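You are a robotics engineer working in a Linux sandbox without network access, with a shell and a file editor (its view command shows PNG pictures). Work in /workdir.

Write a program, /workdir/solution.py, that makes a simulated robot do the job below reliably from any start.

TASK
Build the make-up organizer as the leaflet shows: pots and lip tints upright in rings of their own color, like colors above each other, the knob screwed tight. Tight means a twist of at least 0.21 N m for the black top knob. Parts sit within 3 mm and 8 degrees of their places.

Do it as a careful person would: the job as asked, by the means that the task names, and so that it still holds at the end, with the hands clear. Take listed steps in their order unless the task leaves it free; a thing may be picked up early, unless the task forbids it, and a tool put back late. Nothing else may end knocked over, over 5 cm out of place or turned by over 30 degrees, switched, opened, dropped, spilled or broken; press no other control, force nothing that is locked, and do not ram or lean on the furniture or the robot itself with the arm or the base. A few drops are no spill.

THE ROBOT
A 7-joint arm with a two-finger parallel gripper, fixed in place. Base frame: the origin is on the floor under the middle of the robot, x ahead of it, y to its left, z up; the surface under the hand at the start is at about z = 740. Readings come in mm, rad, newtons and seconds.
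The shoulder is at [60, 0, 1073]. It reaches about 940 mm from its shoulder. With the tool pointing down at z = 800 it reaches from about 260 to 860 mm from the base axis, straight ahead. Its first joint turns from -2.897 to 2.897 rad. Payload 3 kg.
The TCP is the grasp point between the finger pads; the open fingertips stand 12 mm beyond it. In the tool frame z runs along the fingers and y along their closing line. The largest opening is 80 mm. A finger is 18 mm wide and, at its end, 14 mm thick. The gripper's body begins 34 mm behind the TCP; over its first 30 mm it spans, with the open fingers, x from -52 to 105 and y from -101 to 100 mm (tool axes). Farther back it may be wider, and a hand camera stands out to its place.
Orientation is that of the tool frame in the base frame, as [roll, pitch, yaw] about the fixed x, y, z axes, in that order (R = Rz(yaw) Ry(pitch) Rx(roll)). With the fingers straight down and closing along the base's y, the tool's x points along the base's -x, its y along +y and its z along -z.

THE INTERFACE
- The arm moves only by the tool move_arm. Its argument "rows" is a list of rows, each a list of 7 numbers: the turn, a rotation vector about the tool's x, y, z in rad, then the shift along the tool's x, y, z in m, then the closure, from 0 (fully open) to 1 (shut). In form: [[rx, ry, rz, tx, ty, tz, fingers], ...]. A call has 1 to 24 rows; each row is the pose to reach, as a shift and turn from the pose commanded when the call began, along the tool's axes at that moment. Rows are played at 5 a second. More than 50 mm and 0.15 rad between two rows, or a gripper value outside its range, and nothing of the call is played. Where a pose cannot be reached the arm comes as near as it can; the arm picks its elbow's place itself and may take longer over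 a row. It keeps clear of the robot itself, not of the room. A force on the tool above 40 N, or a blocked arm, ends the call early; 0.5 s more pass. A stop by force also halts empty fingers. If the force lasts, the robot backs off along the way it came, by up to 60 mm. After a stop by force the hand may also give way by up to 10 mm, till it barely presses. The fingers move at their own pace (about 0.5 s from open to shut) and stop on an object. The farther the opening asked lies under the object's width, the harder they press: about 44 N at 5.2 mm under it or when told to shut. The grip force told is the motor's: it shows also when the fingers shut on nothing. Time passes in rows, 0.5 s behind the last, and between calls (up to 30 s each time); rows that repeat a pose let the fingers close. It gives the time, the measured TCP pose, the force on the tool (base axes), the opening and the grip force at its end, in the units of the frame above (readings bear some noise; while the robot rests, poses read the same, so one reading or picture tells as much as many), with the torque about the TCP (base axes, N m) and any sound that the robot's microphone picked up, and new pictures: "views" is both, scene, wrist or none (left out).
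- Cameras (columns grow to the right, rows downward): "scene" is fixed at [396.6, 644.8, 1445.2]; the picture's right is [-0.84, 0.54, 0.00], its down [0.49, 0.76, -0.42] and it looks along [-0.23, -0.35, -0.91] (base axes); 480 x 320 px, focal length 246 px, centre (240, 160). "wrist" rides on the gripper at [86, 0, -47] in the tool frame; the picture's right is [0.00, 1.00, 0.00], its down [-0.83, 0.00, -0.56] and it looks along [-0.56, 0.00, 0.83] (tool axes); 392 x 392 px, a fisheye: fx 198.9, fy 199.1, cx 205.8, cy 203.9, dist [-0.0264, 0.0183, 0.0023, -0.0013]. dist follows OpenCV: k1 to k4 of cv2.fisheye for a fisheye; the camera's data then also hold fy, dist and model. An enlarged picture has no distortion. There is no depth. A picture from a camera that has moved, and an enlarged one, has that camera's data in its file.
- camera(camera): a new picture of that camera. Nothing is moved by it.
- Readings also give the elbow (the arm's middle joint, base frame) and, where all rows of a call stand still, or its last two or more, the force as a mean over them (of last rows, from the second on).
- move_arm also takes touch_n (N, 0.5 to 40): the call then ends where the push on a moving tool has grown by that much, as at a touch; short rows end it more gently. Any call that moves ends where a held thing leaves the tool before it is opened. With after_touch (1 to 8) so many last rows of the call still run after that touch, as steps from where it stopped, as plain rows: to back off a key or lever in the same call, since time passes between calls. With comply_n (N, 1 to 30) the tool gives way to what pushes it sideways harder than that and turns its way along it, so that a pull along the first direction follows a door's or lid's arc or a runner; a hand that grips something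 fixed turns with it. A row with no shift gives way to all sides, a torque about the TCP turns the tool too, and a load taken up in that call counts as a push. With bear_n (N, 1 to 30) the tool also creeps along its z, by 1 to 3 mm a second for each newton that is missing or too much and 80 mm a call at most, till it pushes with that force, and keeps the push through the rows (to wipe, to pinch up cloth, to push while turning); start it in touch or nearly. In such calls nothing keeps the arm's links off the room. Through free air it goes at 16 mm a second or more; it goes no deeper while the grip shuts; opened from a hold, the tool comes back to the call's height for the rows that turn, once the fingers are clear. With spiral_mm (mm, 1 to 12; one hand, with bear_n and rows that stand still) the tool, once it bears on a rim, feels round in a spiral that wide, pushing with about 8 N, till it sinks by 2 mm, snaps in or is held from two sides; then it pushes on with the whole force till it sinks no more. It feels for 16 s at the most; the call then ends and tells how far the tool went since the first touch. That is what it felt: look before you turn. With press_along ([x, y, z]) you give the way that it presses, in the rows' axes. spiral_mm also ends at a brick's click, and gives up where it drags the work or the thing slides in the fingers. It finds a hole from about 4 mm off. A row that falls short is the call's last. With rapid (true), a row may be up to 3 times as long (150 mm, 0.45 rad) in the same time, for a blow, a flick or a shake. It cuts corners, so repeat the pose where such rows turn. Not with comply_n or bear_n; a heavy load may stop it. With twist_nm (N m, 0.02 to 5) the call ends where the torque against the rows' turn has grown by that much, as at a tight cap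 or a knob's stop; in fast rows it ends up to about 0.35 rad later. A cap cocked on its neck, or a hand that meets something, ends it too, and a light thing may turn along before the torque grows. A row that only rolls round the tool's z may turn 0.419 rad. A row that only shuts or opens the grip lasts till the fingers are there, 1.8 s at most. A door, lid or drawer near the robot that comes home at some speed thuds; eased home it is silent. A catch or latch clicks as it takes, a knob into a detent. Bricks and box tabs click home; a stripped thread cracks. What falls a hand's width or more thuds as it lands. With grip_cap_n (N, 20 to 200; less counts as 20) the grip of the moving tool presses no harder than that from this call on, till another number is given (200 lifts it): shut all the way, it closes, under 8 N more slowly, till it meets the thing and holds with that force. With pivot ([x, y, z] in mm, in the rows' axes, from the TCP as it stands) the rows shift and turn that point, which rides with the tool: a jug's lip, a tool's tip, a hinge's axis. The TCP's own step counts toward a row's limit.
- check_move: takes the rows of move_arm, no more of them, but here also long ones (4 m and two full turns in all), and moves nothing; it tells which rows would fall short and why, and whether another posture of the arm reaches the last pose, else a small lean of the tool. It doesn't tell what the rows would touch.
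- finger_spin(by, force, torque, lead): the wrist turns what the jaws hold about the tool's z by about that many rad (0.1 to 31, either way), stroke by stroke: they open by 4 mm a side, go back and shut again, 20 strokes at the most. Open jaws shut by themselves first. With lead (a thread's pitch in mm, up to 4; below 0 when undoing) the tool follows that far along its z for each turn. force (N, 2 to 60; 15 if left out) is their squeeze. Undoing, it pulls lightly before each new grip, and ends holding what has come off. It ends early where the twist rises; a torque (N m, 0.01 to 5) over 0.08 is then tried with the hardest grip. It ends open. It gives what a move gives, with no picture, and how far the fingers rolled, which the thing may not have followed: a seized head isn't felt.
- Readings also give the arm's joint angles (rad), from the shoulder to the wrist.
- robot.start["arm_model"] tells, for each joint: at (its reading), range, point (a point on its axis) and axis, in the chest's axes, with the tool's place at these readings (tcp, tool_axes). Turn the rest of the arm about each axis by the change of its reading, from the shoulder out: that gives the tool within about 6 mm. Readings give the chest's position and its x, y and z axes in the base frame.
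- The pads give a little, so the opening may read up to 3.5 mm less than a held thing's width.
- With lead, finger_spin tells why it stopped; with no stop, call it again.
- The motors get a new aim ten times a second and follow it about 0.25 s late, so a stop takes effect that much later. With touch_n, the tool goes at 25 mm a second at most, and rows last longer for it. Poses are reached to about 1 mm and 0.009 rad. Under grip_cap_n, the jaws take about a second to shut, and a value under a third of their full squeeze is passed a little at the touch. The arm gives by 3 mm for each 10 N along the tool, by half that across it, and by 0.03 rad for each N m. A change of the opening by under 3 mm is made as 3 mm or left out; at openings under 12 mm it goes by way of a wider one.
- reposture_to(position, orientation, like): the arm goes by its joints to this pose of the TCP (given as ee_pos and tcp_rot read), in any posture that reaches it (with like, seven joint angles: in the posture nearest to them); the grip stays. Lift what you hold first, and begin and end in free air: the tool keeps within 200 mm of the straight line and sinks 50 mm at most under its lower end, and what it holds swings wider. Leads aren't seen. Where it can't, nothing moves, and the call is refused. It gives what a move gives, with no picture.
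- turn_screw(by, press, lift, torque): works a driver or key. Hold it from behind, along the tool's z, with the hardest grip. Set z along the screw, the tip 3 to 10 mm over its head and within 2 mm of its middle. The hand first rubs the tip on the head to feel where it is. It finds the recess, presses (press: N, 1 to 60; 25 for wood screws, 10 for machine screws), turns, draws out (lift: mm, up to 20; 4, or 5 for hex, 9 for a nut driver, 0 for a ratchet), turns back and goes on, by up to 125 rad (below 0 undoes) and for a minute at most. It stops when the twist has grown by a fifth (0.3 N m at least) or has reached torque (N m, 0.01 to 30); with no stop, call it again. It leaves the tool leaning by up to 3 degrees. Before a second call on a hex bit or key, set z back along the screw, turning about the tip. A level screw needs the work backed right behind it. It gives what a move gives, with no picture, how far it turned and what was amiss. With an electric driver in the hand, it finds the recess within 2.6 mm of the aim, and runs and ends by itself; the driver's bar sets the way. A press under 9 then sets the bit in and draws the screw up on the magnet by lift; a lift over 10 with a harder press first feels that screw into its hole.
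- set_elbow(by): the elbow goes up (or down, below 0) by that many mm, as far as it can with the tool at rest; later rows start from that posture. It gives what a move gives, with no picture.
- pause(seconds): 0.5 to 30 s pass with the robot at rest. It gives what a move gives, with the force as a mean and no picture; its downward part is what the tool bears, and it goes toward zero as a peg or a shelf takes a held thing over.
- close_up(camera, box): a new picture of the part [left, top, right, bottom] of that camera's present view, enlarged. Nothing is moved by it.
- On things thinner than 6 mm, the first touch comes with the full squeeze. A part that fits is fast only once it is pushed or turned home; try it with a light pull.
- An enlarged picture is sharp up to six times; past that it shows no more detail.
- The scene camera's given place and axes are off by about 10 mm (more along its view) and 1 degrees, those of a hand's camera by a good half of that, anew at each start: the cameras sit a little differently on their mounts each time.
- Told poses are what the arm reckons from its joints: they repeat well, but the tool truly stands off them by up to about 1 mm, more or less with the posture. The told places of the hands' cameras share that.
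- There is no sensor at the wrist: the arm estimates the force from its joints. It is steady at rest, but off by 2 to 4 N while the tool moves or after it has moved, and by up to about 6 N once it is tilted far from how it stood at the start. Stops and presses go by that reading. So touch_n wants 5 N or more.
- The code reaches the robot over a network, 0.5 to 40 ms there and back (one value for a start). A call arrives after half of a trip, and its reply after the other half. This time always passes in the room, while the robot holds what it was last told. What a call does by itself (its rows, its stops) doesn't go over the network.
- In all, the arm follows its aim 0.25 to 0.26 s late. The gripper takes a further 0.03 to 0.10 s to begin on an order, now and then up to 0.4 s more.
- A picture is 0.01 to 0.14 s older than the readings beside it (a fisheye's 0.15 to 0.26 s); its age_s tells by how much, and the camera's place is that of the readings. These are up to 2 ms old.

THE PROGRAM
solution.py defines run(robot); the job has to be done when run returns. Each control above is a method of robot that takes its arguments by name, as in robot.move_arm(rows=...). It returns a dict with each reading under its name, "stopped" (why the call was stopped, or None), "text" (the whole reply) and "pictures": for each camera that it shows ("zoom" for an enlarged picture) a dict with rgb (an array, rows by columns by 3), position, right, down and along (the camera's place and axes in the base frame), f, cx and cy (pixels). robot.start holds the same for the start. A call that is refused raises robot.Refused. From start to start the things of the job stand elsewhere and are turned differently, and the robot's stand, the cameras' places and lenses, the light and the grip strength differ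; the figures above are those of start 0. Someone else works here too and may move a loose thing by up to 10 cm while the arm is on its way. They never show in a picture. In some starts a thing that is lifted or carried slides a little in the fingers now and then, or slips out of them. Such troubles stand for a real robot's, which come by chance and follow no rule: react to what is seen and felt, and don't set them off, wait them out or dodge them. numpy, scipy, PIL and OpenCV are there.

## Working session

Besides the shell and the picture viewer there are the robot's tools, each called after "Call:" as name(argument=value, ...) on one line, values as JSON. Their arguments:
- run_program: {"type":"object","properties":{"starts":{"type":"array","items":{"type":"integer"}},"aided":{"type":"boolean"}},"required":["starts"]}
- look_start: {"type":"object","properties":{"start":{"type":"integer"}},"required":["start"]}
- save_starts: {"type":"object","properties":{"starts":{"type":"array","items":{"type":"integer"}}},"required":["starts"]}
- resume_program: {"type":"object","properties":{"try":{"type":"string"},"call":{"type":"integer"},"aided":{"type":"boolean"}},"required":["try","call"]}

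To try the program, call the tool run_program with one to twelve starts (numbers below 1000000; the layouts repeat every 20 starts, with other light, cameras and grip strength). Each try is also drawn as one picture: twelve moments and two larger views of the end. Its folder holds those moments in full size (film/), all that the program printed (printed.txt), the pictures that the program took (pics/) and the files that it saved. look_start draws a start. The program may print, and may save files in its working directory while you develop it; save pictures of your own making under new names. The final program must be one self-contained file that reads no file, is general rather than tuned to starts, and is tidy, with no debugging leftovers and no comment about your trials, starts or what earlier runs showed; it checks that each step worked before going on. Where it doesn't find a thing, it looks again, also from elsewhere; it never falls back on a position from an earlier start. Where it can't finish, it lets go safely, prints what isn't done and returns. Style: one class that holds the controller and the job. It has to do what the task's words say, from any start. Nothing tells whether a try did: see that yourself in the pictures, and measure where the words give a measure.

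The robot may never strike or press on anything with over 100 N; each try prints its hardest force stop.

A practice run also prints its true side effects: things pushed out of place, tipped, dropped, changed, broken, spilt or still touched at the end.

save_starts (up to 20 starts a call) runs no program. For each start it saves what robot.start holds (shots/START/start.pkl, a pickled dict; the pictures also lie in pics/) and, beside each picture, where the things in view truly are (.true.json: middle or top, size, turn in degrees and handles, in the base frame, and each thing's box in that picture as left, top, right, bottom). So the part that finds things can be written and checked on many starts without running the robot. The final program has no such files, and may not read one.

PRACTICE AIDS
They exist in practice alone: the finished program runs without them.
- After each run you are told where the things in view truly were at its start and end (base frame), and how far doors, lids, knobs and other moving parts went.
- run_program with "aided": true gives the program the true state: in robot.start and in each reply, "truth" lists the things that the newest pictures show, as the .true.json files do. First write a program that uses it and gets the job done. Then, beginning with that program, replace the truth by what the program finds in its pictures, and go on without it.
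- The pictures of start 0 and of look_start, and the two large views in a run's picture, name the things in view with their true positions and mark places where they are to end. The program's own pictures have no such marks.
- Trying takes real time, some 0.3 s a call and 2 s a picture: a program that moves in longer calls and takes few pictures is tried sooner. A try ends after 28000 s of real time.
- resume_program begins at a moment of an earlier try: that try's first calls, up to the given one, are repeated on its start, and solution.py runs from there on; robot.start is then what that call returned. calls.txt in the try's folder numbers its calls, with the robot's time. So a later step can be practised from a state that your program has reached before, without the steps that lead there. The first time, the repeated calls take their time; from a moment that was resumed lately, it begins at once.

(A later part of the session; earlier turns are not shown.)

View /workdir/tmp/a.png

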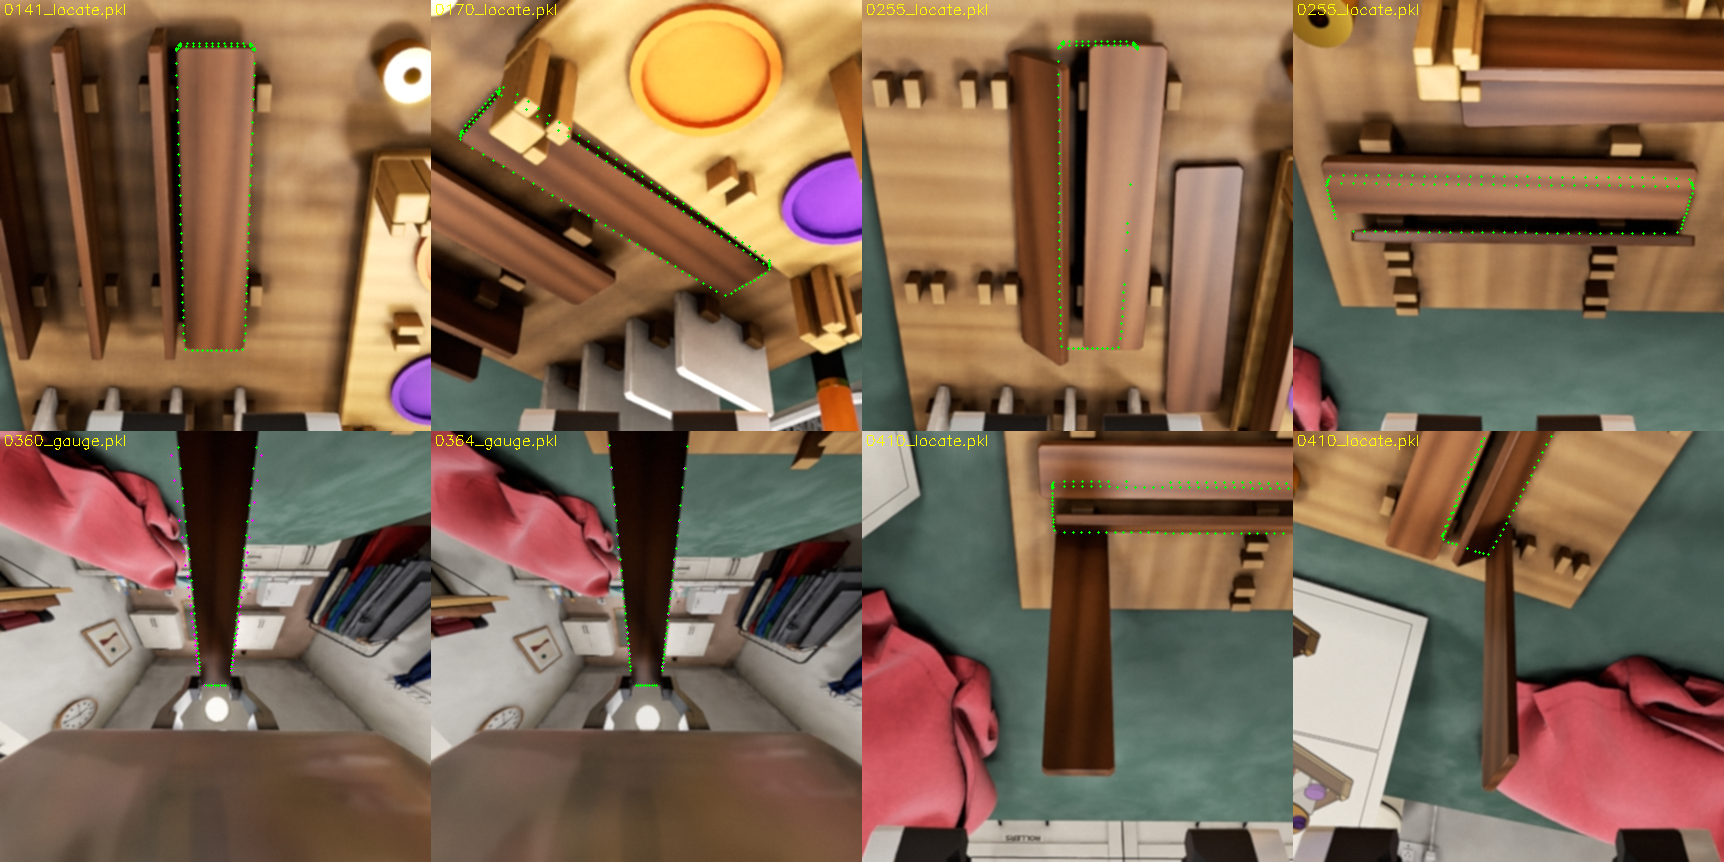

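View /workdir/runs/022_start22/film.png

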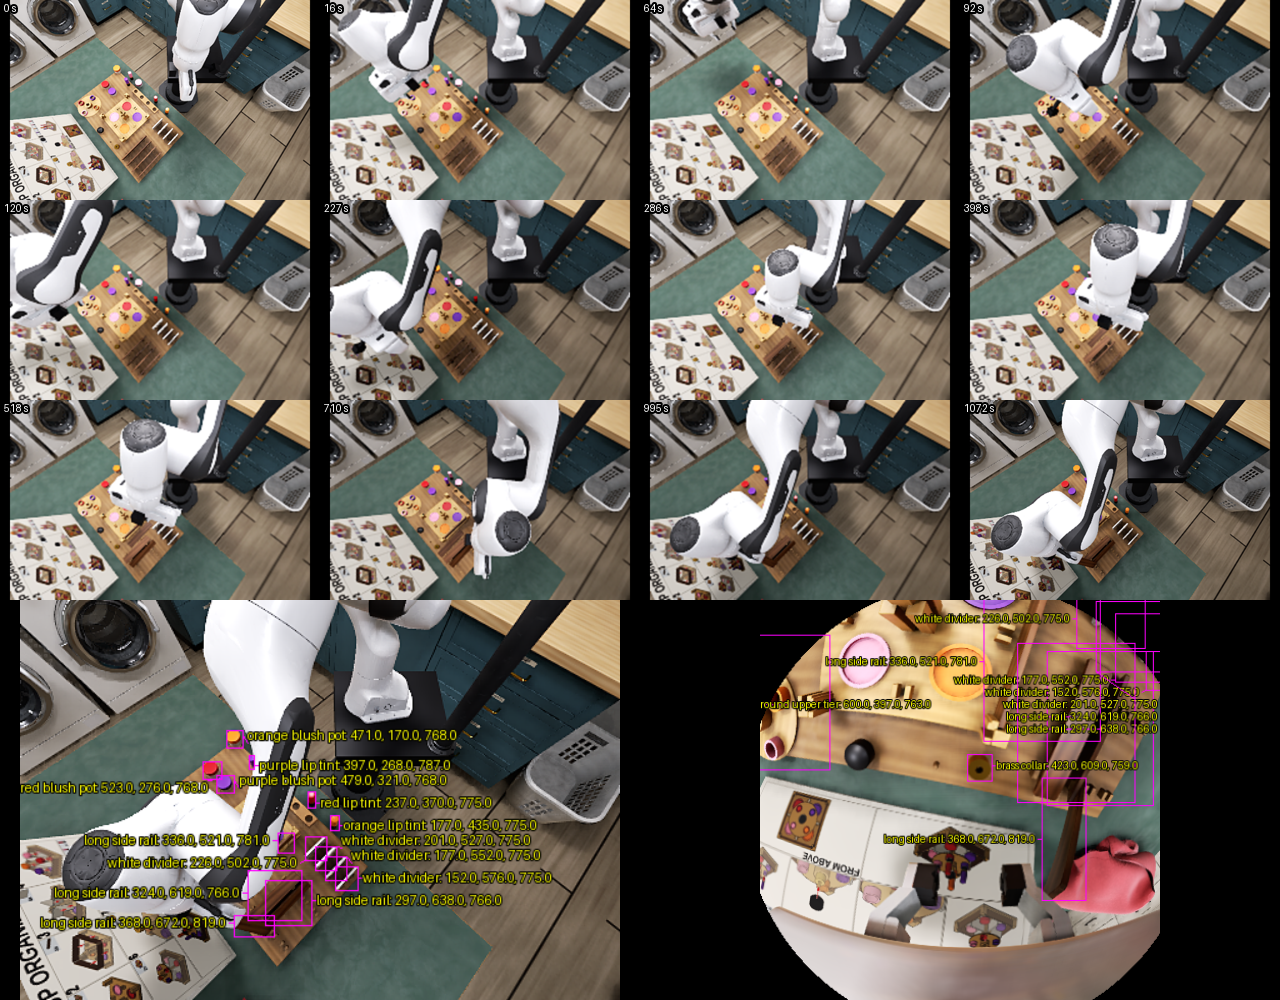

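```bash
cd /workdir && wc -l src/*.py dev/*.py && cat src/a_geom.py src/b_model.py
```

```text
   167 src/a_geom.py
   176 src/b_model.py
   239 src/c_hand.py
   188 src/d_vision.py
   219 src/e_find.py
   199 src/f_plan.py
   286 src/g_job.py
     2 dev/c0.py
    19 dev/e1.py
    32 dev/e2.py
    20 dev/e3.py
     5 dev/ed.py
    37 dev/fit0.py
    51 dev/lib0.py
    11 dev/mont.py
    47 dev/off.py
    10 dev/show.py
   131 dev/wrap.py
    23 dev/x1.py
    21 dev/x2.py
    14 dev/x3.py
     9 dev/x4.py
     8 dev/x5.py
    17 dev/x6.py
    40 dev/x7.py
    41 dev/x8.py
    36 dev/xl.py
  2048 total
"""Builds the make-up organizer: rails, dividers, pots, tier, collar, knob and lip tints.

Lengths are in mm, angles in rad. The job is planned in the site frame: its origin lies on the
work board under the middle of the organizer, x points away from the robot and z up.
"""
from types import SimpleNamespace as Record

import cv2
import numpy as np
from scipy import ndimage
from scipy.spatial.transform import Rotation

UP = np.array([0.0, 0.0, 1.0])


# ---------------------------------------------------------------- geometry

def pose(position=(0, 0, 0), rotation=np.eye(3)):
    """One pose, or many."""
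    matrix = np.zeros(np.broadcast_shapes(np.shape(position)[:-1], np.shape(rotation)[:-2]) + (4, 4))
    matrix[..., :3, :3], matrix[..., :3, 3], matrix[..., 3, 3] = rotation, position, 1
    return matrix


def turn(vector):
    return Rotation.from_rotvec(vector).as_matrix()


def turn_of(rotation):
    return Rotation.from_matrix(rotation).as_rotvec()


def yaw(angle):
    c, s = np.cos(angle), np.sin(angle)
    return np.array([[c, -s, 0], [s, c, 0], [0, 0, 1]])


def nudge(x):
    """The pose for six numbers: a shift and a rotation vector."""
    return pose(x[:3], turn(x[3:6]))


def inv(matrix):
    return pose(-matrix[:3, 3] @ matrix[:3, :3], matrix[:3, :3].T)


def carry(matrix, points):
    """The points as moved by a pose, or by each of many poses."""
    moved = np.asarray(points) @ np.swapaxes(matrix[..., :3, :3], -1, -2)
    return moved + (matrix[:3, 3] if matrix.ndim == 2 else matrix[..., None, :3, 3])


def unit(vector):
    return vector / np.maximum(np.linalg.norm(vector, axis=-1, keepdims=True), 1e-9)


def wrap(angle, middle=0.0):
    return (angle - middle + np.pi) % (2 * np.pi) + middle - np.pi


def swing(a, b):
    """The smallest rotation that takes the unit vector a to b."""
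    axis = np.cross(a, b)
    if np.linalg.norm(axis) < 1e-7 and a @ b < 0:
        axis = 1e-9 * unit(np.cross(a, [0.3, 0.8, 0.5]))
    return turn(axis / max(np.linalg.norm(axis), 1e-12) * np.arctan2(np.linalg.norm(axis), a @ b))


def downward(heading, lean=0.0):
    """Tool axes with the fingers down and the camera facing heading; a lean lifts the camera."""
    return yaw(heading) @ turn([0, lean, 0]) @ np.diag([-1.0, 1.0, -1.0])


def block(x, y, z, angle=0.0, rounding=0.0):
    """A solid from its three ranges, turned about the z axis, with rounded upright edges."""
    middle = yaw(angle)[:2, :2] @ [np.mean(x), np.mean(y)]
    return [*middle, angle, np.ptp(x) / 2, np.ptp(y) / 2, rounding, min(z), max(z)]


def drum(x, y, radius, z):
    return [x, y, 0.0, radius, radius, radius, min(z), max(z)]


def in_solids(points, solids):
    """The x and y of each point in the axes of each solid."""
    dx, dy = points[:, None, 0] - solids[:, 0], points[:, None, 1] - solids[:, 1]
    c, s = np.cos(solids[:, 2]), np.sin(solids[:, 2])
    return dx * c + dy * s, dy * c - dx * s


def beside(points, solids):
    """The level distance of each point from each solid's outline, negative inside."""
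    x, y = in_solids(points, solids)
    x, y = abs(x) - solids[:, 3] + solids[:, 5], abs(y) - solids[:, 4] + solids[:, 5]
    return np.hypot(x.clip(0), y.clip(0)) + np.minimum(np.maximum(x, y), 0) - solids[:, 5]


def free_run(eye, points, solids):
    """The share of the way from the eye to each point that lies before the first solid."""
    solids = np.asarray(solids, float)
    half = np.c_[solids[:, 3:5] - 0.2 * solids[:, 5:6], (solids[:, 7] - solids[:, 6]) / 2] - 0.2
    enter, leave = 0.0, np.inf
    for size, start, end in zip(half.T, *[(*in_solids(p, solids), p[:, 2:] - solids[:, 6:].mean(1))
                                          for p in (eye[None], points)]):
        ray = np.where(abs(end - start) < 1e-9, 1e-9, end - start)
        a, b = (-size - start) / ray, (size - start) / ray
        enter, leave = np.maximum(enter, np.minimum(a, b)), np.minimum(leave, np.maximum(a, b))
    return np.where(leave > enter, enter, np.inf).min(1)


def gaps(points, solids, cap=15.0):
    """The distance of each point from the nearest solid, all taken to reach down to the floor."""
    flat = points.reshape(-1, 3)
    low, high = flat.min(0) - cap, flat.max(0) + cap
    x, y, z = flat.T.copy()
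    nearest = np.full(len(flat), cap)
    for solid in np.asarray(solids, float):
        span = abs(yaw(solid[2])[:2, :2]) @ solid[3:5]
        if solid[7] > low[2] and (solid[:2] + span > low[:2]).all() and (solid[:2] - span < high[:2]).all():
            near = np.flatnonzero((z < solid[7] + cap) & (abs(x - solid[0]) < span[0] + cap)
                                  & (abs(y - solid[1]) < span[1] + cap))
            side, above = beside(flat[near], solid[None])[:, 0], z[near] - solid[7]
            gap = np.hypot(side.clip(0), above.clip(0)) + np.maximum(side, above).clip(None, 0)
            nearest[near] = np.minimum(nearest[near], gap)
    return nearest.reshape(points.shape[:-1])


def circle(count):
    angles = (np.arange(count) + 0.37) * 2 * np.pi / count
    return np.c_[np.cos(angles), np.sin(angles)]


def rectangle(length, width):
    return np.array([[1, -1], [1, 1], [-1, 1], [-1, -1]]) * [length / 2, width / 2]


def lattice(*axes):
    return np.stack(np.meshgrid(*axes, indexing='ij'), -1).reshape(-1, len(axes)).astype(float)


def shell(x, y, z, spacing):
    """Points on the faces of a box."""
    points = lattice(*[np.linspace(*r, int(np.ceil(np.ptp(r) / spacing)) + 1) for r in (x, y, z)])
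    return points[((points == points.min(0)) | (points == points.max(0))).any(1)]


def raised(matrix, height):
    return pose((0, 0, height)) @ matrix


def between(start, end, shares):
    spin = turn_of(end[:3, :3] @ start[:3, :3].T)
    return [pose(start[:3, 3] + s * (end[:3, 3] - start[:3, 3]), turn(s * spin) @ start[:3, :3]) for s in shares]


def apart(a, b):
    """The distance and the angle between two poses."""
    return np.linalg.norm(a[:3, 3] - b[:3, 3]), np.linalg.norm(turn_of(a[:3, :3] @ b[:3, :3].T))


def robust_step(jacobian, misses, prior, scale):
    """The step that explains the misses, outliers aside, and keeps prior + step near to zero."""
    step = np.zeros(len(prior))
    for _ in range(4):
        weighed = jacobian.T / (1 + ((jacobian @ step - misses) / scale) ** 2) / scale ** 2
        step = np.linalg.solve(weighed @ jacobian + np.eye(len(prior)), weighed @ misses - prior)
    return step


# ---------------------------------------------------------------- colors and shapes

COLORS = ('red', 'pink', 'purple', 'orange', 'white', 'black', 'brass', 'walnut', 'wood', 'plain')
WOOD, PLAIN = COLORS.index('wood'), COLORS.index('plain')
# The way in Lab space in which each ring color stands out from wood; all else is told by lightness.
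CONTRAST = np.array([(0, 0.95, -0.3), (0, 0.45, -0.9), (0, 0.5, -0.86), (0, 0.75, 0.65)] + [(1, 0, 0)] * 6)


def likeness(hsv, board_hue):
    """How well each pixel goes with each of COLORS, from -1 to 1."""
    hue, strength, light = cv2.split(hsv)
    hue = (hue + 180) % 360 - 180

    def over(value, limit, soft):
        return np.clip((value - limit) / soft, -1, 1)

    def hues(low, high):
        return np.minimum(over(hue, low, 4), over(high, hue, 4))

    def every(*tests):
        return np.min(tests, 0)

    lit = over(light, 0.1, 0.04)
    glare = every(over(light, 0.85, 0.05), over(0.3, strength, 0.1)).clip(None, 0.2)
    sheen = every(over(light, 0.72, 0.05), over(strength, 0.02, 0.05)).clip(None, 0.05)
    maps = [np.max([glare, every(hues(-28, 11), sheen), every(hues(-16, 11), over(strength, 0.55, 0.12), lit)], 0),
            np.maximum(glare, every(hues(-78, 3), over(strength, 0.04, 0.03), over(0.66, strength, 0.08),
                                    over(light, 0.22, 0.08))),
            np.max([glare, every(hues(-110, -55), sheen), every(hues(-110, -55), over(strength, 0.3, 0.1), lit)], 0),
            np.max([glare, every(hues(board_hue + 3, 70), sheen), every(
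                hues(12, 55), over(strength + (light - 0.8).clip(0), 0.66, 0.08), over(light, 0.25, 0.08))], 0),
            every(over(np.where(abs(hue - 10) < 60, 0.36, 0.14), strength, 0.08), over(light, 0.2, 0.08)),
            np.max([over(0.14, light, 0.05), over(0.25, strength, 0.1).clip(None, -0.2),
                    every(hues(-180, -60), over(0.4, strength, 0.1), over(0.5, light, 0.1)).clip(None, 0.5)], 0),
            np.maximum(glare, every(hues(10, 62), over(strength, 0.7, 0.1), lit)),
            np.max([every(hues(0, 27), over(0.42, light, 0.08), over(strength, 0.65, 0.1)), -lit,
                    every(hues(-5, board_hue - 3.3), over(0.66, strength, 0.1), over(strength, 0.12, 0.05))], 0)]
    return np.dstack(maps + [0 * hue] * 2).astype(np.float32)


def lathe(outline, profile, at=(0, 0)):
    """Edge and surface samples of a body. The profile gives, from the bottom up, rows of the
    outline's scale, the height, and the color of the face that follows."""
    scale, height = np.array([row[:2] for row in profile], float).T
    nodes = np.dstack([scale[:, None, None] * outline + at, np.tile(height[:, None], len(outline))])
    ahead = np.roll(nodes, -1, 1)
    area = np.cross(ahead[1:] - nodes[:-1], nodes[1:] - ahead[:-1]) / 2
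    normal = unit(area)
    color = np.tile([[COLORS.index(row[2])] for row in profile[:-1]], len(outline))
    outer = np.tile(np.diff(height)[:, None] > -1e-6, len(outline))
    faces = np.dstack([normal, color, outer])
    edges = []
    for group in ((nodes[1:-1], ahead[1:-1], faces[1:], faces[:-1]),
                  (nodes[:-1], nodes[1:], np.roll(faces, 1, 1), faces)):
        for start, end, left, right in zip(*[a.reshape(-1, a.shape[-1]) for a in group]):
            along, bend = unit(end - start), left[:3] @ right[:3]
            sharp = bend < (0.75 if min(abs(left[2]), abs(right[2])) < 0.1 else 0.5)
            fold = left[3] != right[3] or sharp and np.cross(left[:3], right[:3]) @ along > 0
            if fold or bend < 0.9999:
                length = np.linalg.norm(end - start)
                count = int(np.clip(length / 2.5, 6 if len(outline) == 4 and length > 3 else 1, 30))
                edges += [[*(start + share * (end - start)), *along, *left[:4], *right[:4], fold, left[4] * right[4]]
                          for share in np.linspace(0, 1, count + 2)[1:-1]]
    size = (np.linalg.norm(area, axis=2) * (color < WOOD)).ravel()
    count = int(size.sum() / 4)
    i, j = np.divmod(np.searchsorted(np.cumsum(size), (np.arange(count) + 0.5) * 4), len(outline))
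    u, v = np.random.default_rng(0).random((2, count, 1))
    points = (nodes[i, j] * u + ahead[i, j] * (1 - u)) * v + (nodes[i + 1, j] * u + ahead[i + 1, j] * (1 - u)) * (1 - v)
    return np.array(edges), np.c_[points, normal[i, j], color[i, j]]


def shape(*bodies, signed=False):
    """Bodies put together. A signed shape is of light wood and rings, lit from above."""
    edges, skin = [np.vstack(samples) for samples in zip(*bodies)]
    if signed:
        edges = edges[(edges[:, 9] != WOOD) | (edges[:, 8] > 0.9)]
    skin = skin[np.random.default_rng(0).permutation(len(skin))[:220]]
    return Record(points=edges[:, :3], along=edges[:, 3:6], left=edges[:, 6:10], right=edges[:, 10:14],
                  fold=edges[:, 14] > 0, outer=edges[:, 15] > 0, signed=signed,
                  skin=skin[:, :3], normals=skin[:, 3:6], colors=skin[:, 6].astype(int))


def slab(length, width, z, color, at=(0, 0)):
    return lathe(rectangle(length, width), [(0, z[0], color), (1, z[0], color), (1, z[1], color), (0, z[1])], at)


# ---------------------------------------------------------------- the kit

TABLE, PLATE, POST_TOP, TIER_SEAT, TENON_TOP, HUB_TOP, ROD_TOP = -12.0, 14.0, 46.0, 66.2, 87.0, 88.0, 113.0
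CORNERS = {'red': (-1, -1), 'purple': (-1, 1), 'pink': (1, -1), 'orange': (1, 1)}
QUARTERS = np.arange(4) * np.pi / 2
POT_RING, TINT_RING = 42.0, 31.8
ROUND = circle(40)

BASE_BLOCKS = [block((-89.7, 89.7), (-89.7, 89.7), (0, PLATE)), block((-6.6, 6.6), (-6.6, 6.6), (0, TENON_TOP))] + [
    block(x, y, (0, top), angle) for angle in QUARTERS for x, y, top in (
        ((77, 89.4), (77, 89.4), POST_TOP), ((3.1, 13.3), (3.1, 13.3), TIER_SEAT),
        ((60.4, 71.6), (3.1, 7.7), 26), ((60.4, 71.6), (-7.7, -3.1), 26))]
BASE_SOLIDS = BASE_BLOCKS + [drum(0, 0, 3, (0, ROD_TOP))] + [
    block(x, (70.8 * side, 77 * side), (0, POST_TOP), angle)
    for angle in QUARTERS for side in (1, -1) for x in ((72.9, 78), (84.2, 89.4))]
BASE = shape(*[slab(*(abs(yaw(b[2])[:2, :2]) @ b[3:5] * 2), b[6:], 'wood', b[:2]) for b in BASE_BLOCKS],
             *[lathe(ROUND, [(0, PLATE, 'plain'), (24.8, PLATE, c), (24.8, 18.7, c), (21.2, 18.7, c),
                             (21.2, 14.5, c), (0, 14.5)], np.multiply(at, POT_RING)) for c, at in CORNERS.items()],
             signed=True)
ROWS = (145, 180, 215, 250)
HOLDERS = {'rail': [(65, y) for y in ROWS], 'divider': [(-90, y) for y in ROWS]}
CLIPS = [(x, y) for x in (15, 115) for y in ROWS]
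# The table, and the work board with its tint rack, its pin and the clips that hold the rails and dividers.
BOARD_SOLIDS = [block((-2000, 2000), (-2000, 2000), (-100, TABLE)), block((-157.5, 157.5), (-275, 275), (TABLE, 0)),
                block((-152, -120), (-94, 94), (0, 20)), drum(135, 38, 4, (0, 12))] + [
    block((x - 5, x + 5), (y - 8.2, y + 8.2), (0, 12)) for x in (-108, -72, 15, 115) for y in ROWS]
ZONES = [(70, -220), (-130, -250), (-170, 0), (-60, 190), (140, 30)]
OUTSKIRTS = [(-40, 380), (-40, -420)]
EDGE = -230.0
SURE = 0.38
# Where a part is aimed, along and across it, at each new try to put it in.
SHIFTS = [(0, 0), (0, 0), (1.2, 0), (-1.2, 0), (0, 0.8), (0, -0.8), (2.4, 0.4), (-2.4, -0.4)]
# The turns that leave a rail or divider as it was.
FLIPS = pose(rotation=turn(np.vstack([np.zeros(3), np.pi * np.eye(3)])))

# For each kind: the stretch of its z axis along which the pads may press, the height of its middle
# when in place, the height at which it enters that place, and the slant from which it rights itself.
KINDS = {'rail': ((-15, 15), PLATE + 15, POST_TOP, 0), 'divider': ((-23, 23), PLATE + 23, TIER_SEAT, 0),
         'pot': ((-14, 15), PLATE + 16, 19.0, 0.3), 'tier': ((-7, 11), TIER_SEAT + 11, TENON_TOP, 0),
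         'collar': ((-7, 7), HUB_TOP + 7, ROD_TOP, 0.45), 'knob': ((-6.5, 6.7), HUB_TOP + 26, ROD_TOP, 0.3),
         'tint': ((-33, 34), TIER_SEAT + 39, TIER_SEAT + 18.2, 0)}


def leaflet(foot, angle):
    """Steps that cover the leaflet, which leans back behind the board."""
    return [block((foot + 0.55 * z, foot + 400), (-500, 500), (TABLE + z, TABLE + z + 12), angle)
            for z in range(0, 264, 12)]


def kit():
    """The parts in the leaflet's order. The origin of each is its middle; width is that of the place to grip."""
    def part(kind, color, size, width, *bodies):
        stretch, level, entry, slant = KINDS[kind]
        flat = kind in HOLDERS
        return Record(kind=kind, color=color, name=f'{color} {kind}', size=np.array(size, float), width=width,
                      shape=shape(*bodies, signed=kind == 'tier'), stretch=stretch, level=level, entry=entry,
                      stances=('place', 'stand', 'upend', 'lie') if flat else ('place', 'stand', 'lie', 'upend'),
                      slant=slant, flat=flat, round=not flat and kind != 'tier', pose=None, seen=None, done=False)

    def turned(kind, color, diameter, height, profile):
        return part(kind, color, (diameter, diameter, height), diameter,
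                    lathe(ROUND, [(r, z - height / 2, *rest) for r, z, *rest in profile]))

    def plate(kind, color, length, height):
        top, short = height / 2, 1 - 3.4 / length
        profile = [(0, -top), (short, -top), (1, 1.7 - top), (1, top - 1.7), (short, top), (0, top)]
        return part(kind, color, (length, 5, height), 5,
                    lathe(rectangle(length, 5), [(*row, color) for row in profile]))

    parts = [plate('rail', 'walnut', 152, 30) for _ in range(4)] + [plate('divider', 'white', 69, 46) for _ in range(4)]
    parts += [turned('pot', c, 40, 32, [(0, 0, 'white'), (18.2, 0, 'white'), (20, 1.8, 'white'), (20, 19.5, c),
                                        (20, 31, c), (19.2, 32, c), (0, 32)]) for c in CORNERS]
    parts.append(part(
        'tier', 'purple', (125, 125, 22), 33.4,
        lathe(circle(60), [(0, -11, 'wood'), (62.5, -11, 'wood'), (62.5, -6.7, 'wood'), (0, -6.7)]),
        lathe(ROUND, [(16.8, -6.7, 'wood'), (16.8, 10.9, 'wood'), (0, 10.9)]),
        lathe(rectangle(14.5, 14.5), [(1.1, 10.9, 'wood'), (1, 10.9, 'plain'), (0, 10.9)]),
        *[lathe(ROUND, [(0, -6.7, 'plain'), (13.4, -6.7, c), (13.4, 7.2, c), (9.8, 7.2, c), (9.8, 0)],
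                np.multiply(at, TINT_RING)) for c, at in CORNERS.items()]))
    parts[-1].name = 'tier'
    parts.append(turned('collar', 'brass', 22, 14, [(0, 0, 'plain'), (3.5, 0, 'brass'), (11, 0, 'brass'),
                                                    (11, 14, 'brass'), (3.5, 14, 'plain'), (0, 14)]))
    parts.append(turned('knob', 'black', 30, 24, [
        (0, 0, 'black'), (11.7, 0, 'black'), (11.7, 3, 'black'), (15, 5.5, 'black'), (15, 18.7, 'black'),
        (14.3, 19.9, 'black'), (7.4, 24, 'black'), (0, 24)]))
    parts += [turned('tint', c, 19, 70, [(0, 0, 'black'), (8.2, 0, 'black'), (9.45, 1.3, 'black'), (9.45, 26.2, 'plain'),
                                         (9.5, 31.1, c), (9.5, 69, c), (8.3, 70, c), (0, 70)]) for c in CORNERS]
    return parts
```

```bash
cd /workdir && cat src/c_hand.py
```

```text
# ---------------------------------------------------------------- the hand

CAMERA, VIEW = np.array([86.0, 0, -47]), np.array([-0.56, 0, 0.83])
HAND_BODY = np.vstack([
    shell((-28, 28), (-104, 104), (-100, -33), 9)[::2], shell((-28, 28), (-104, 104), (-34, -32), 6),
    shell((-54, -28), (-18, 18), (-80, -40), 6), shell((-46, 46), (-94, 46), (-190, -105), 22),
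    carry(pose((91, 0, -61), turn([0, -0.59, 0])), shell((-14.5, 14.5), (-14.5, 14.5), (-14.5, 14.5), 6)),
    carry(pose((55, 0, -77), turn([0, -0.43, 0])), shell((-28, 28), (-9, 9), (-8, 8), 7))])
PAD = lattice(np.arange(-8.25, 9, 1.5), [0], np.arange(-8.25, 12, 1.5))


def hand_points(opening):
    """Points on the hand, in the tool frame."""
    finger = shell((-9.5, 9.5), (0, 14), (-33, 12), 4.8)
    finger[:, 1] = opening / 2 + finger[:, 1] * np.interp(finger[:, 2], (-20, -3), (26 / 14, 1))
    return np.vstack([finger, finger * [1, -1, 1], HAND_BODY])


def hand_solids(opening):
    """What of the hand stands in its camera's view, in the tool frame."""
    half = opening / 2
    return [block((-23, 23), (-102, 102), (-100, -34.5))] + [
        block((-11.5, 11.5), np.multiply(y, side), z) for side in (1, -1)
        for y, z in (((half - 1, half + 21), (-11, 14)), ((half + 3, half + 29), (-34, -7)))]


class Organizer:
    """The controller and the job. A step that goes wrong raises RuntimeError and is tried anew."""

    def __init__(self, robot):
        self.robot = robot
        self.reading = robot.start
        self.site = pose((0, 0, 752))
        self.mount = np.eye(4)
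        self.board_hue = 28.0
        self.aim = self.tool()
        self.opening = 80.0
        self.fixtures, self.leaflet = [], []
        self.parts = kit()
        self.tier = next(part for part in self.parts if part.kind == 'tier')
        self.held = self.grip = None
        self.random = np.random.default_rng(0)

    # ------------------------------------------------------------ the arm

    def tool(self):
        rotation = Rotation.from_euler('xyz', self.reading['tcp_rot']).as_matrix()
        return inv(self.site) @ pose(self.reading['ee_pos'], rotation)

    def set_site(self, site):
        self.aim = inv(site) @ self.site @ self.aim
        self.site = site

    def shoulder(self):
        start = self.robot.start
        return carry(inv(self.site), np.add(start['chest position'], start['arm_model']['point'][0]))

    def arm_at(self, angles):
        """The tool's pose, the joints' axes and points on them, for each row of joint angles."""
        model = self.robot.start['arm_model']
        frame = inv(self.site) @ pose(np.tile(self.robot.start['chest position'], (len(angles), 1)))
        axes, points = [], []
        for change, axis, point in zip((angles - model['at']).T, model['axis'], model['point']):
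            axes.append(frame[:, :3, :3] @ axis)
            points.append(frame[:, :3, :3] @ point + frame[:, :3, 3])
            rotation = turn(np.outer(change, unit(np.array(axis))))
            frame = frame @ pose(point - rotation @ point, rotation)
        return frame @ pose(model['tcp'], np.transpose(model['tool_axes'])), np.stack(axes, 1), np.stack(points, 1)

    def postures(self, tools):
        """Elbow-up joint angles for the tool poses, and how far each keeps from the arm's limits."""
        tools = np.asarray(tools)
        limits = np.array(self.robot.start['arm_model']['range'])
        outward = (tools[:, :3, 3] - 200 * tools[:, :3, 2] - self.shoulder()) @ self.site[:3, :3].T
        across = tools[:, :3, 1] @ self.site[:3, :3].T
        angles = np.tile([0, 0.4, 0, 2.0, 0, 0.9, 0], (len(tools), 1))
        angles[:, 0] = np.arctan2(outward[:, 1], outward[:, 0])
        angles[:, 6] = wrap(angles[:, 0] - np.arctan2(-across[:, 0], across[:, 1]), limits[6].mean())
        ease = np.array([1, 1, 0.3, 1, 0.6, 1, 1])
        for _ in range(16):
            now, axes, points = self.arm_at(angles)
            miss = np.c_[(tools - now)[:, :3, 3] / 300, turn_of(tools[:, :3, :3] @ now[:, :3, :3].swapaxes(1, 2))]
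            effect = np.dstack([np.cross(axes, now[:, None, :3, 3] - points) / 300, axes]) * ease[:, None]
            step = ease * (effect @ np.linalg.solve(effect.swapaxes(1, 2) @ effect + 1e-4 * np.eye(6), miss[..., None]))[..., 0]
            angles += step / np.maximum(1, abs(step).max(1, keepdims=True) / 0.4)
        margins = np.c_[angles - limits[:, 0], limits[:, 1] - angles + [0, 0, 0, 0.1, 0, 0, 0], angles[:, 3] - 0.5,
                        1 - abs(angles[:, 2]), 2 - abs(angles[:, 4])]
        return angles, np.where(abs(miss).max(1) < 1e-3, margins.min(1), -1)

    def rows(self, poses):
        steps = inv(self.aim) @ np.asarray(poses)
        closure = np.full(len(steps), np.clip(1 - self.opening / 80, 0, 1))
        turns = turn_of(steps[:, :3, :3])
        for last, this in zip(turns, turns[1:]):
            this += unit(this) * 2 * np.pi * np.round((last - this) @ unit(this) / (2 * np.pi))
        return np.c_[turns, steps[:, :3, 3] / 1000, closure].tolist()

    def play(self, poses, **options):
        """Plays the poses as rows and tells whether a touch, if one was asked for, ended them."""
        for first in range(0, len(poses), 20):
            way = np.array([self.aim, *poses[first:first + 20]])
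            self.reading = self.robot.move_arm(rows=self.rows(way[1:]), views='none', **options)
            stopped, tool = self.reading['stopped'], self.tool()
            self.aim = way[-1]
            if stopped:
                fine = [p for a, b in zip(way, way[1:]) for p in between(a, b, np.linspace(0, 1, 21))]
                self.aim = min(fine, key=lambda p: np.dot(apart(p, tool), (1, 50)))
            distance, angle = apart(self.aim, tool)
            if distance > (8 if options else 4) or angle > 0.04:
                self.aim = tool
            if self.held and self.reading['opening'] < self.grip.opening - 2.5:
                lost, self.held = self.held, None
                lost.seen = (tool @ inv(self.grip.pose))[:3, 3]
                raise RuntimeError(f'the {lost.name} slipped out of the fingers')
            if stopped and 'as much as was asked' in stopped:
                return True
            if stopped or 'out of reach' in self.reading['text']:
                raise RuntimeError(f'a move was cut short: {stopped or "out of reach"}')
        return False

    def line(self, end, step=40.0, start=None):
        start = self.aim if start is None else start
        distance, angle = apart(start, end)
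        count = int(max(distance / step, angle / 0.14)) + 1
        return between(start, end, np.arange(1, count + 1) / count)

    def go(self, end, step=40.0, rest=1, **options):
        return self.play(self.line(end, step) + [end] * rest, **options)

    def set_jaws(self, opening):
        self.opening = opening
        self.play([self.aim] * 3)

    def settle(self, goal, lever=0.0):
        """Brings the tool to the goal in spite of the joints' friction, by coming in from the same
        side again and again. The lever is how far from the tool an error of angle matters."""
        side = np.cross(UP, unit(goal[:3, 3] - self.shoulder()))
        offset = pose(2 * side + 7 * UP, turn(0.016 * UP + 0.012 * np.cross(side, UP)))
        aim = goal
        for _ in range(3):
            away = pose(aim[:3, 3] + offset[:3, 3], offset[:3, :3] @ aim[:3, :3])
            self.play(self.line(away) + [away] + between(away, aim, (0.55, 0.9, 1)))
            tool = self.tool()
            shift, spin = (goal - tool)[:3, 3], turn_of(goal[:3, :3] @ tool[:3, :3].T)
            if np.linalg.norm(shift[:2] + lever * np.cross(spin, -UP)[:2] / 3) < 0.3 and abs(spin[2]) * lever < 0.3:
                break
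            aim = pose(self.aim[:3, 3] + 0.8 * shift, turn(0.8 * spin) @ self.aim[:3, :3])

    def route(self, start, end):
        """The poses of a way up, across over all that stands there, and down."""
        distance, angle = apart(start, end)
        (first, last), _ = self.postures([start, end])
        count = int(max(distance / 20, abs(last - first).max() / 0.09, angle / 0.09)) + 2
        shares = (1 - np.cos(np.linspace(0, np.pi, count + 1)))[:, None] / 2
        way = self.arm_at(first + shares * (last - first))[0]
        way[:, :3, 3] = start[:3, 3] + shares * (end - start)[:3, 3]
        way[0], way[-1] = start, end
        points = carry(way, self.load_points(max(self.opening, self.reading['opening'])))
        lifts = np.zeros(len(way))
        floor = 55 if self.held else 85
        while (low := (gaps(points + lifts[:, None, None] * UP, self.obstacles(self.held), 14).min(1) < 14)
               | (points[..., 2].min(1) + lifts < floor)).any():
            lifts += 6 * low
        heights = ndimage.maximum_filter1d(way[:, 2, 3] + lifts, 3)
        way[:, 2, 3] = np.minimum(np.maximum.accumulate(heights), np.maximum.accumulate(heights[::-1])[::-1])
        return [*way, end]

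    def straighten(self):
        """Brings the elbow back up, high over the table, if it has swung aside."""
        angles = np.array(self.reading['joint angles'])
        if abs(angles[1]) < 0.15 or abs(self.postures([self.tool()])[0][0] - angles).max() < 0.65:
            return
        spot = self.aim[:3, 3]
        high = self.route(self.aim, pose((min(spot[0], 100), spot[1], max(spot[2], 260)), self.aim[:3, :3]))
        self.follow(high)
        goal = self.site @ self.aim
        self.reading = self.robot.reposture_to(position=goal[:3, 3].tolist(), like=self.postures([self.aim])[0][0].tolist(),
                                               orientation=Rotation.from_matrix(goal[:3, :3]).as_euler('xyz').tolist())

    def follow(self, way):
        poses = []
        for stop in way[:-1]:
            poses += self.line(stop, start=poses[-1] if poses else None)
        self.play(poses + [poses[-1]] + self.line(way[-1], 25, poses[-1]) + [way[-1]] * 2)

    def travel(self, end, opening=None):
        self.straighten()
        way = self.route(self.aim, end)
        if opening is not None:
            if apart(way[0], self.aim)[0] > 1:
                self.go(way[0], rest=0)
            self.opening = opening
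            way = self.route(self.aim, end)
        self.follow(way)

    def reachable(self, *tools):
        """Whether the robot itself finds that it can go through these poses."""
        self.straighten()
        way = []
        for end in tools:
            route = self.route(way[-1] if way else self.aim, end)
            way += [route[k] for k in np.linspace(0, len(route) - 2, 6).astype(int)] + [end]
        try:
            return 'short' not in self.robot.check_move(rows=self.rows(way))['text']
        except self.robot.Refused:
            return False

    # ------------------------------------------------------------ what stands in the way

    @staticmethod
    def solids_of(part, placed):
        """Upright solids that hold the part at the given pose."""
        x, y, z = placed[:3, 3]
        if part.kind == 'tier' and placed[2, 2] > 0.98:
            rings = carry(placed, [(*np.multiply(at, TINT_RING), 0) for at in CORNERS.values()])
            return [drum(x, y, 62.5, (z - 11, z - 7)), drum(x, y, 16.7, (z - 7, z + 11))] + [
                drum(*ring[:2], 13.5, (z - 7, z + 7.2)) for ring in rings]
        points = carry(placed, part.shape.points)
        heights = points[:, 2].min(), points[:, 2].max()
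        if not part.flat and abs(placed[2, 2]) > 0.9:
            return [drum(x, y, np.linalg.norm(points[:, :2] - (x, y), axis=1).max(), heights)]
        along = placed[:, 0 if part.flat and abs(placed[2, 0]) < 0.9 else 2]
        angle = np.arctan2(along[1], along[0])
        local = points @ yaw(angle)
        return [block(*[(v.min(), v.max()) for v in local.T[:2]], heights, angle)]

    def loose_solids(self, but=None):
        return [solid for part in self.parts if part.pose is not None and part is not but
                for solid in self.solids_of(part, part.pose)]

    def obstacles(self, but=None):
        return self.fixtures + self.leaflet + self.loose_solids(but)

    def load_points(self, opening):
        """Points on the hand and on what it holds, in the tool frame."""
        points = hand_points(opening)
        return np.vstack([points, carry(inv(self.grip.pose), self.held.shape.points[::2])]) if self.held else points
```

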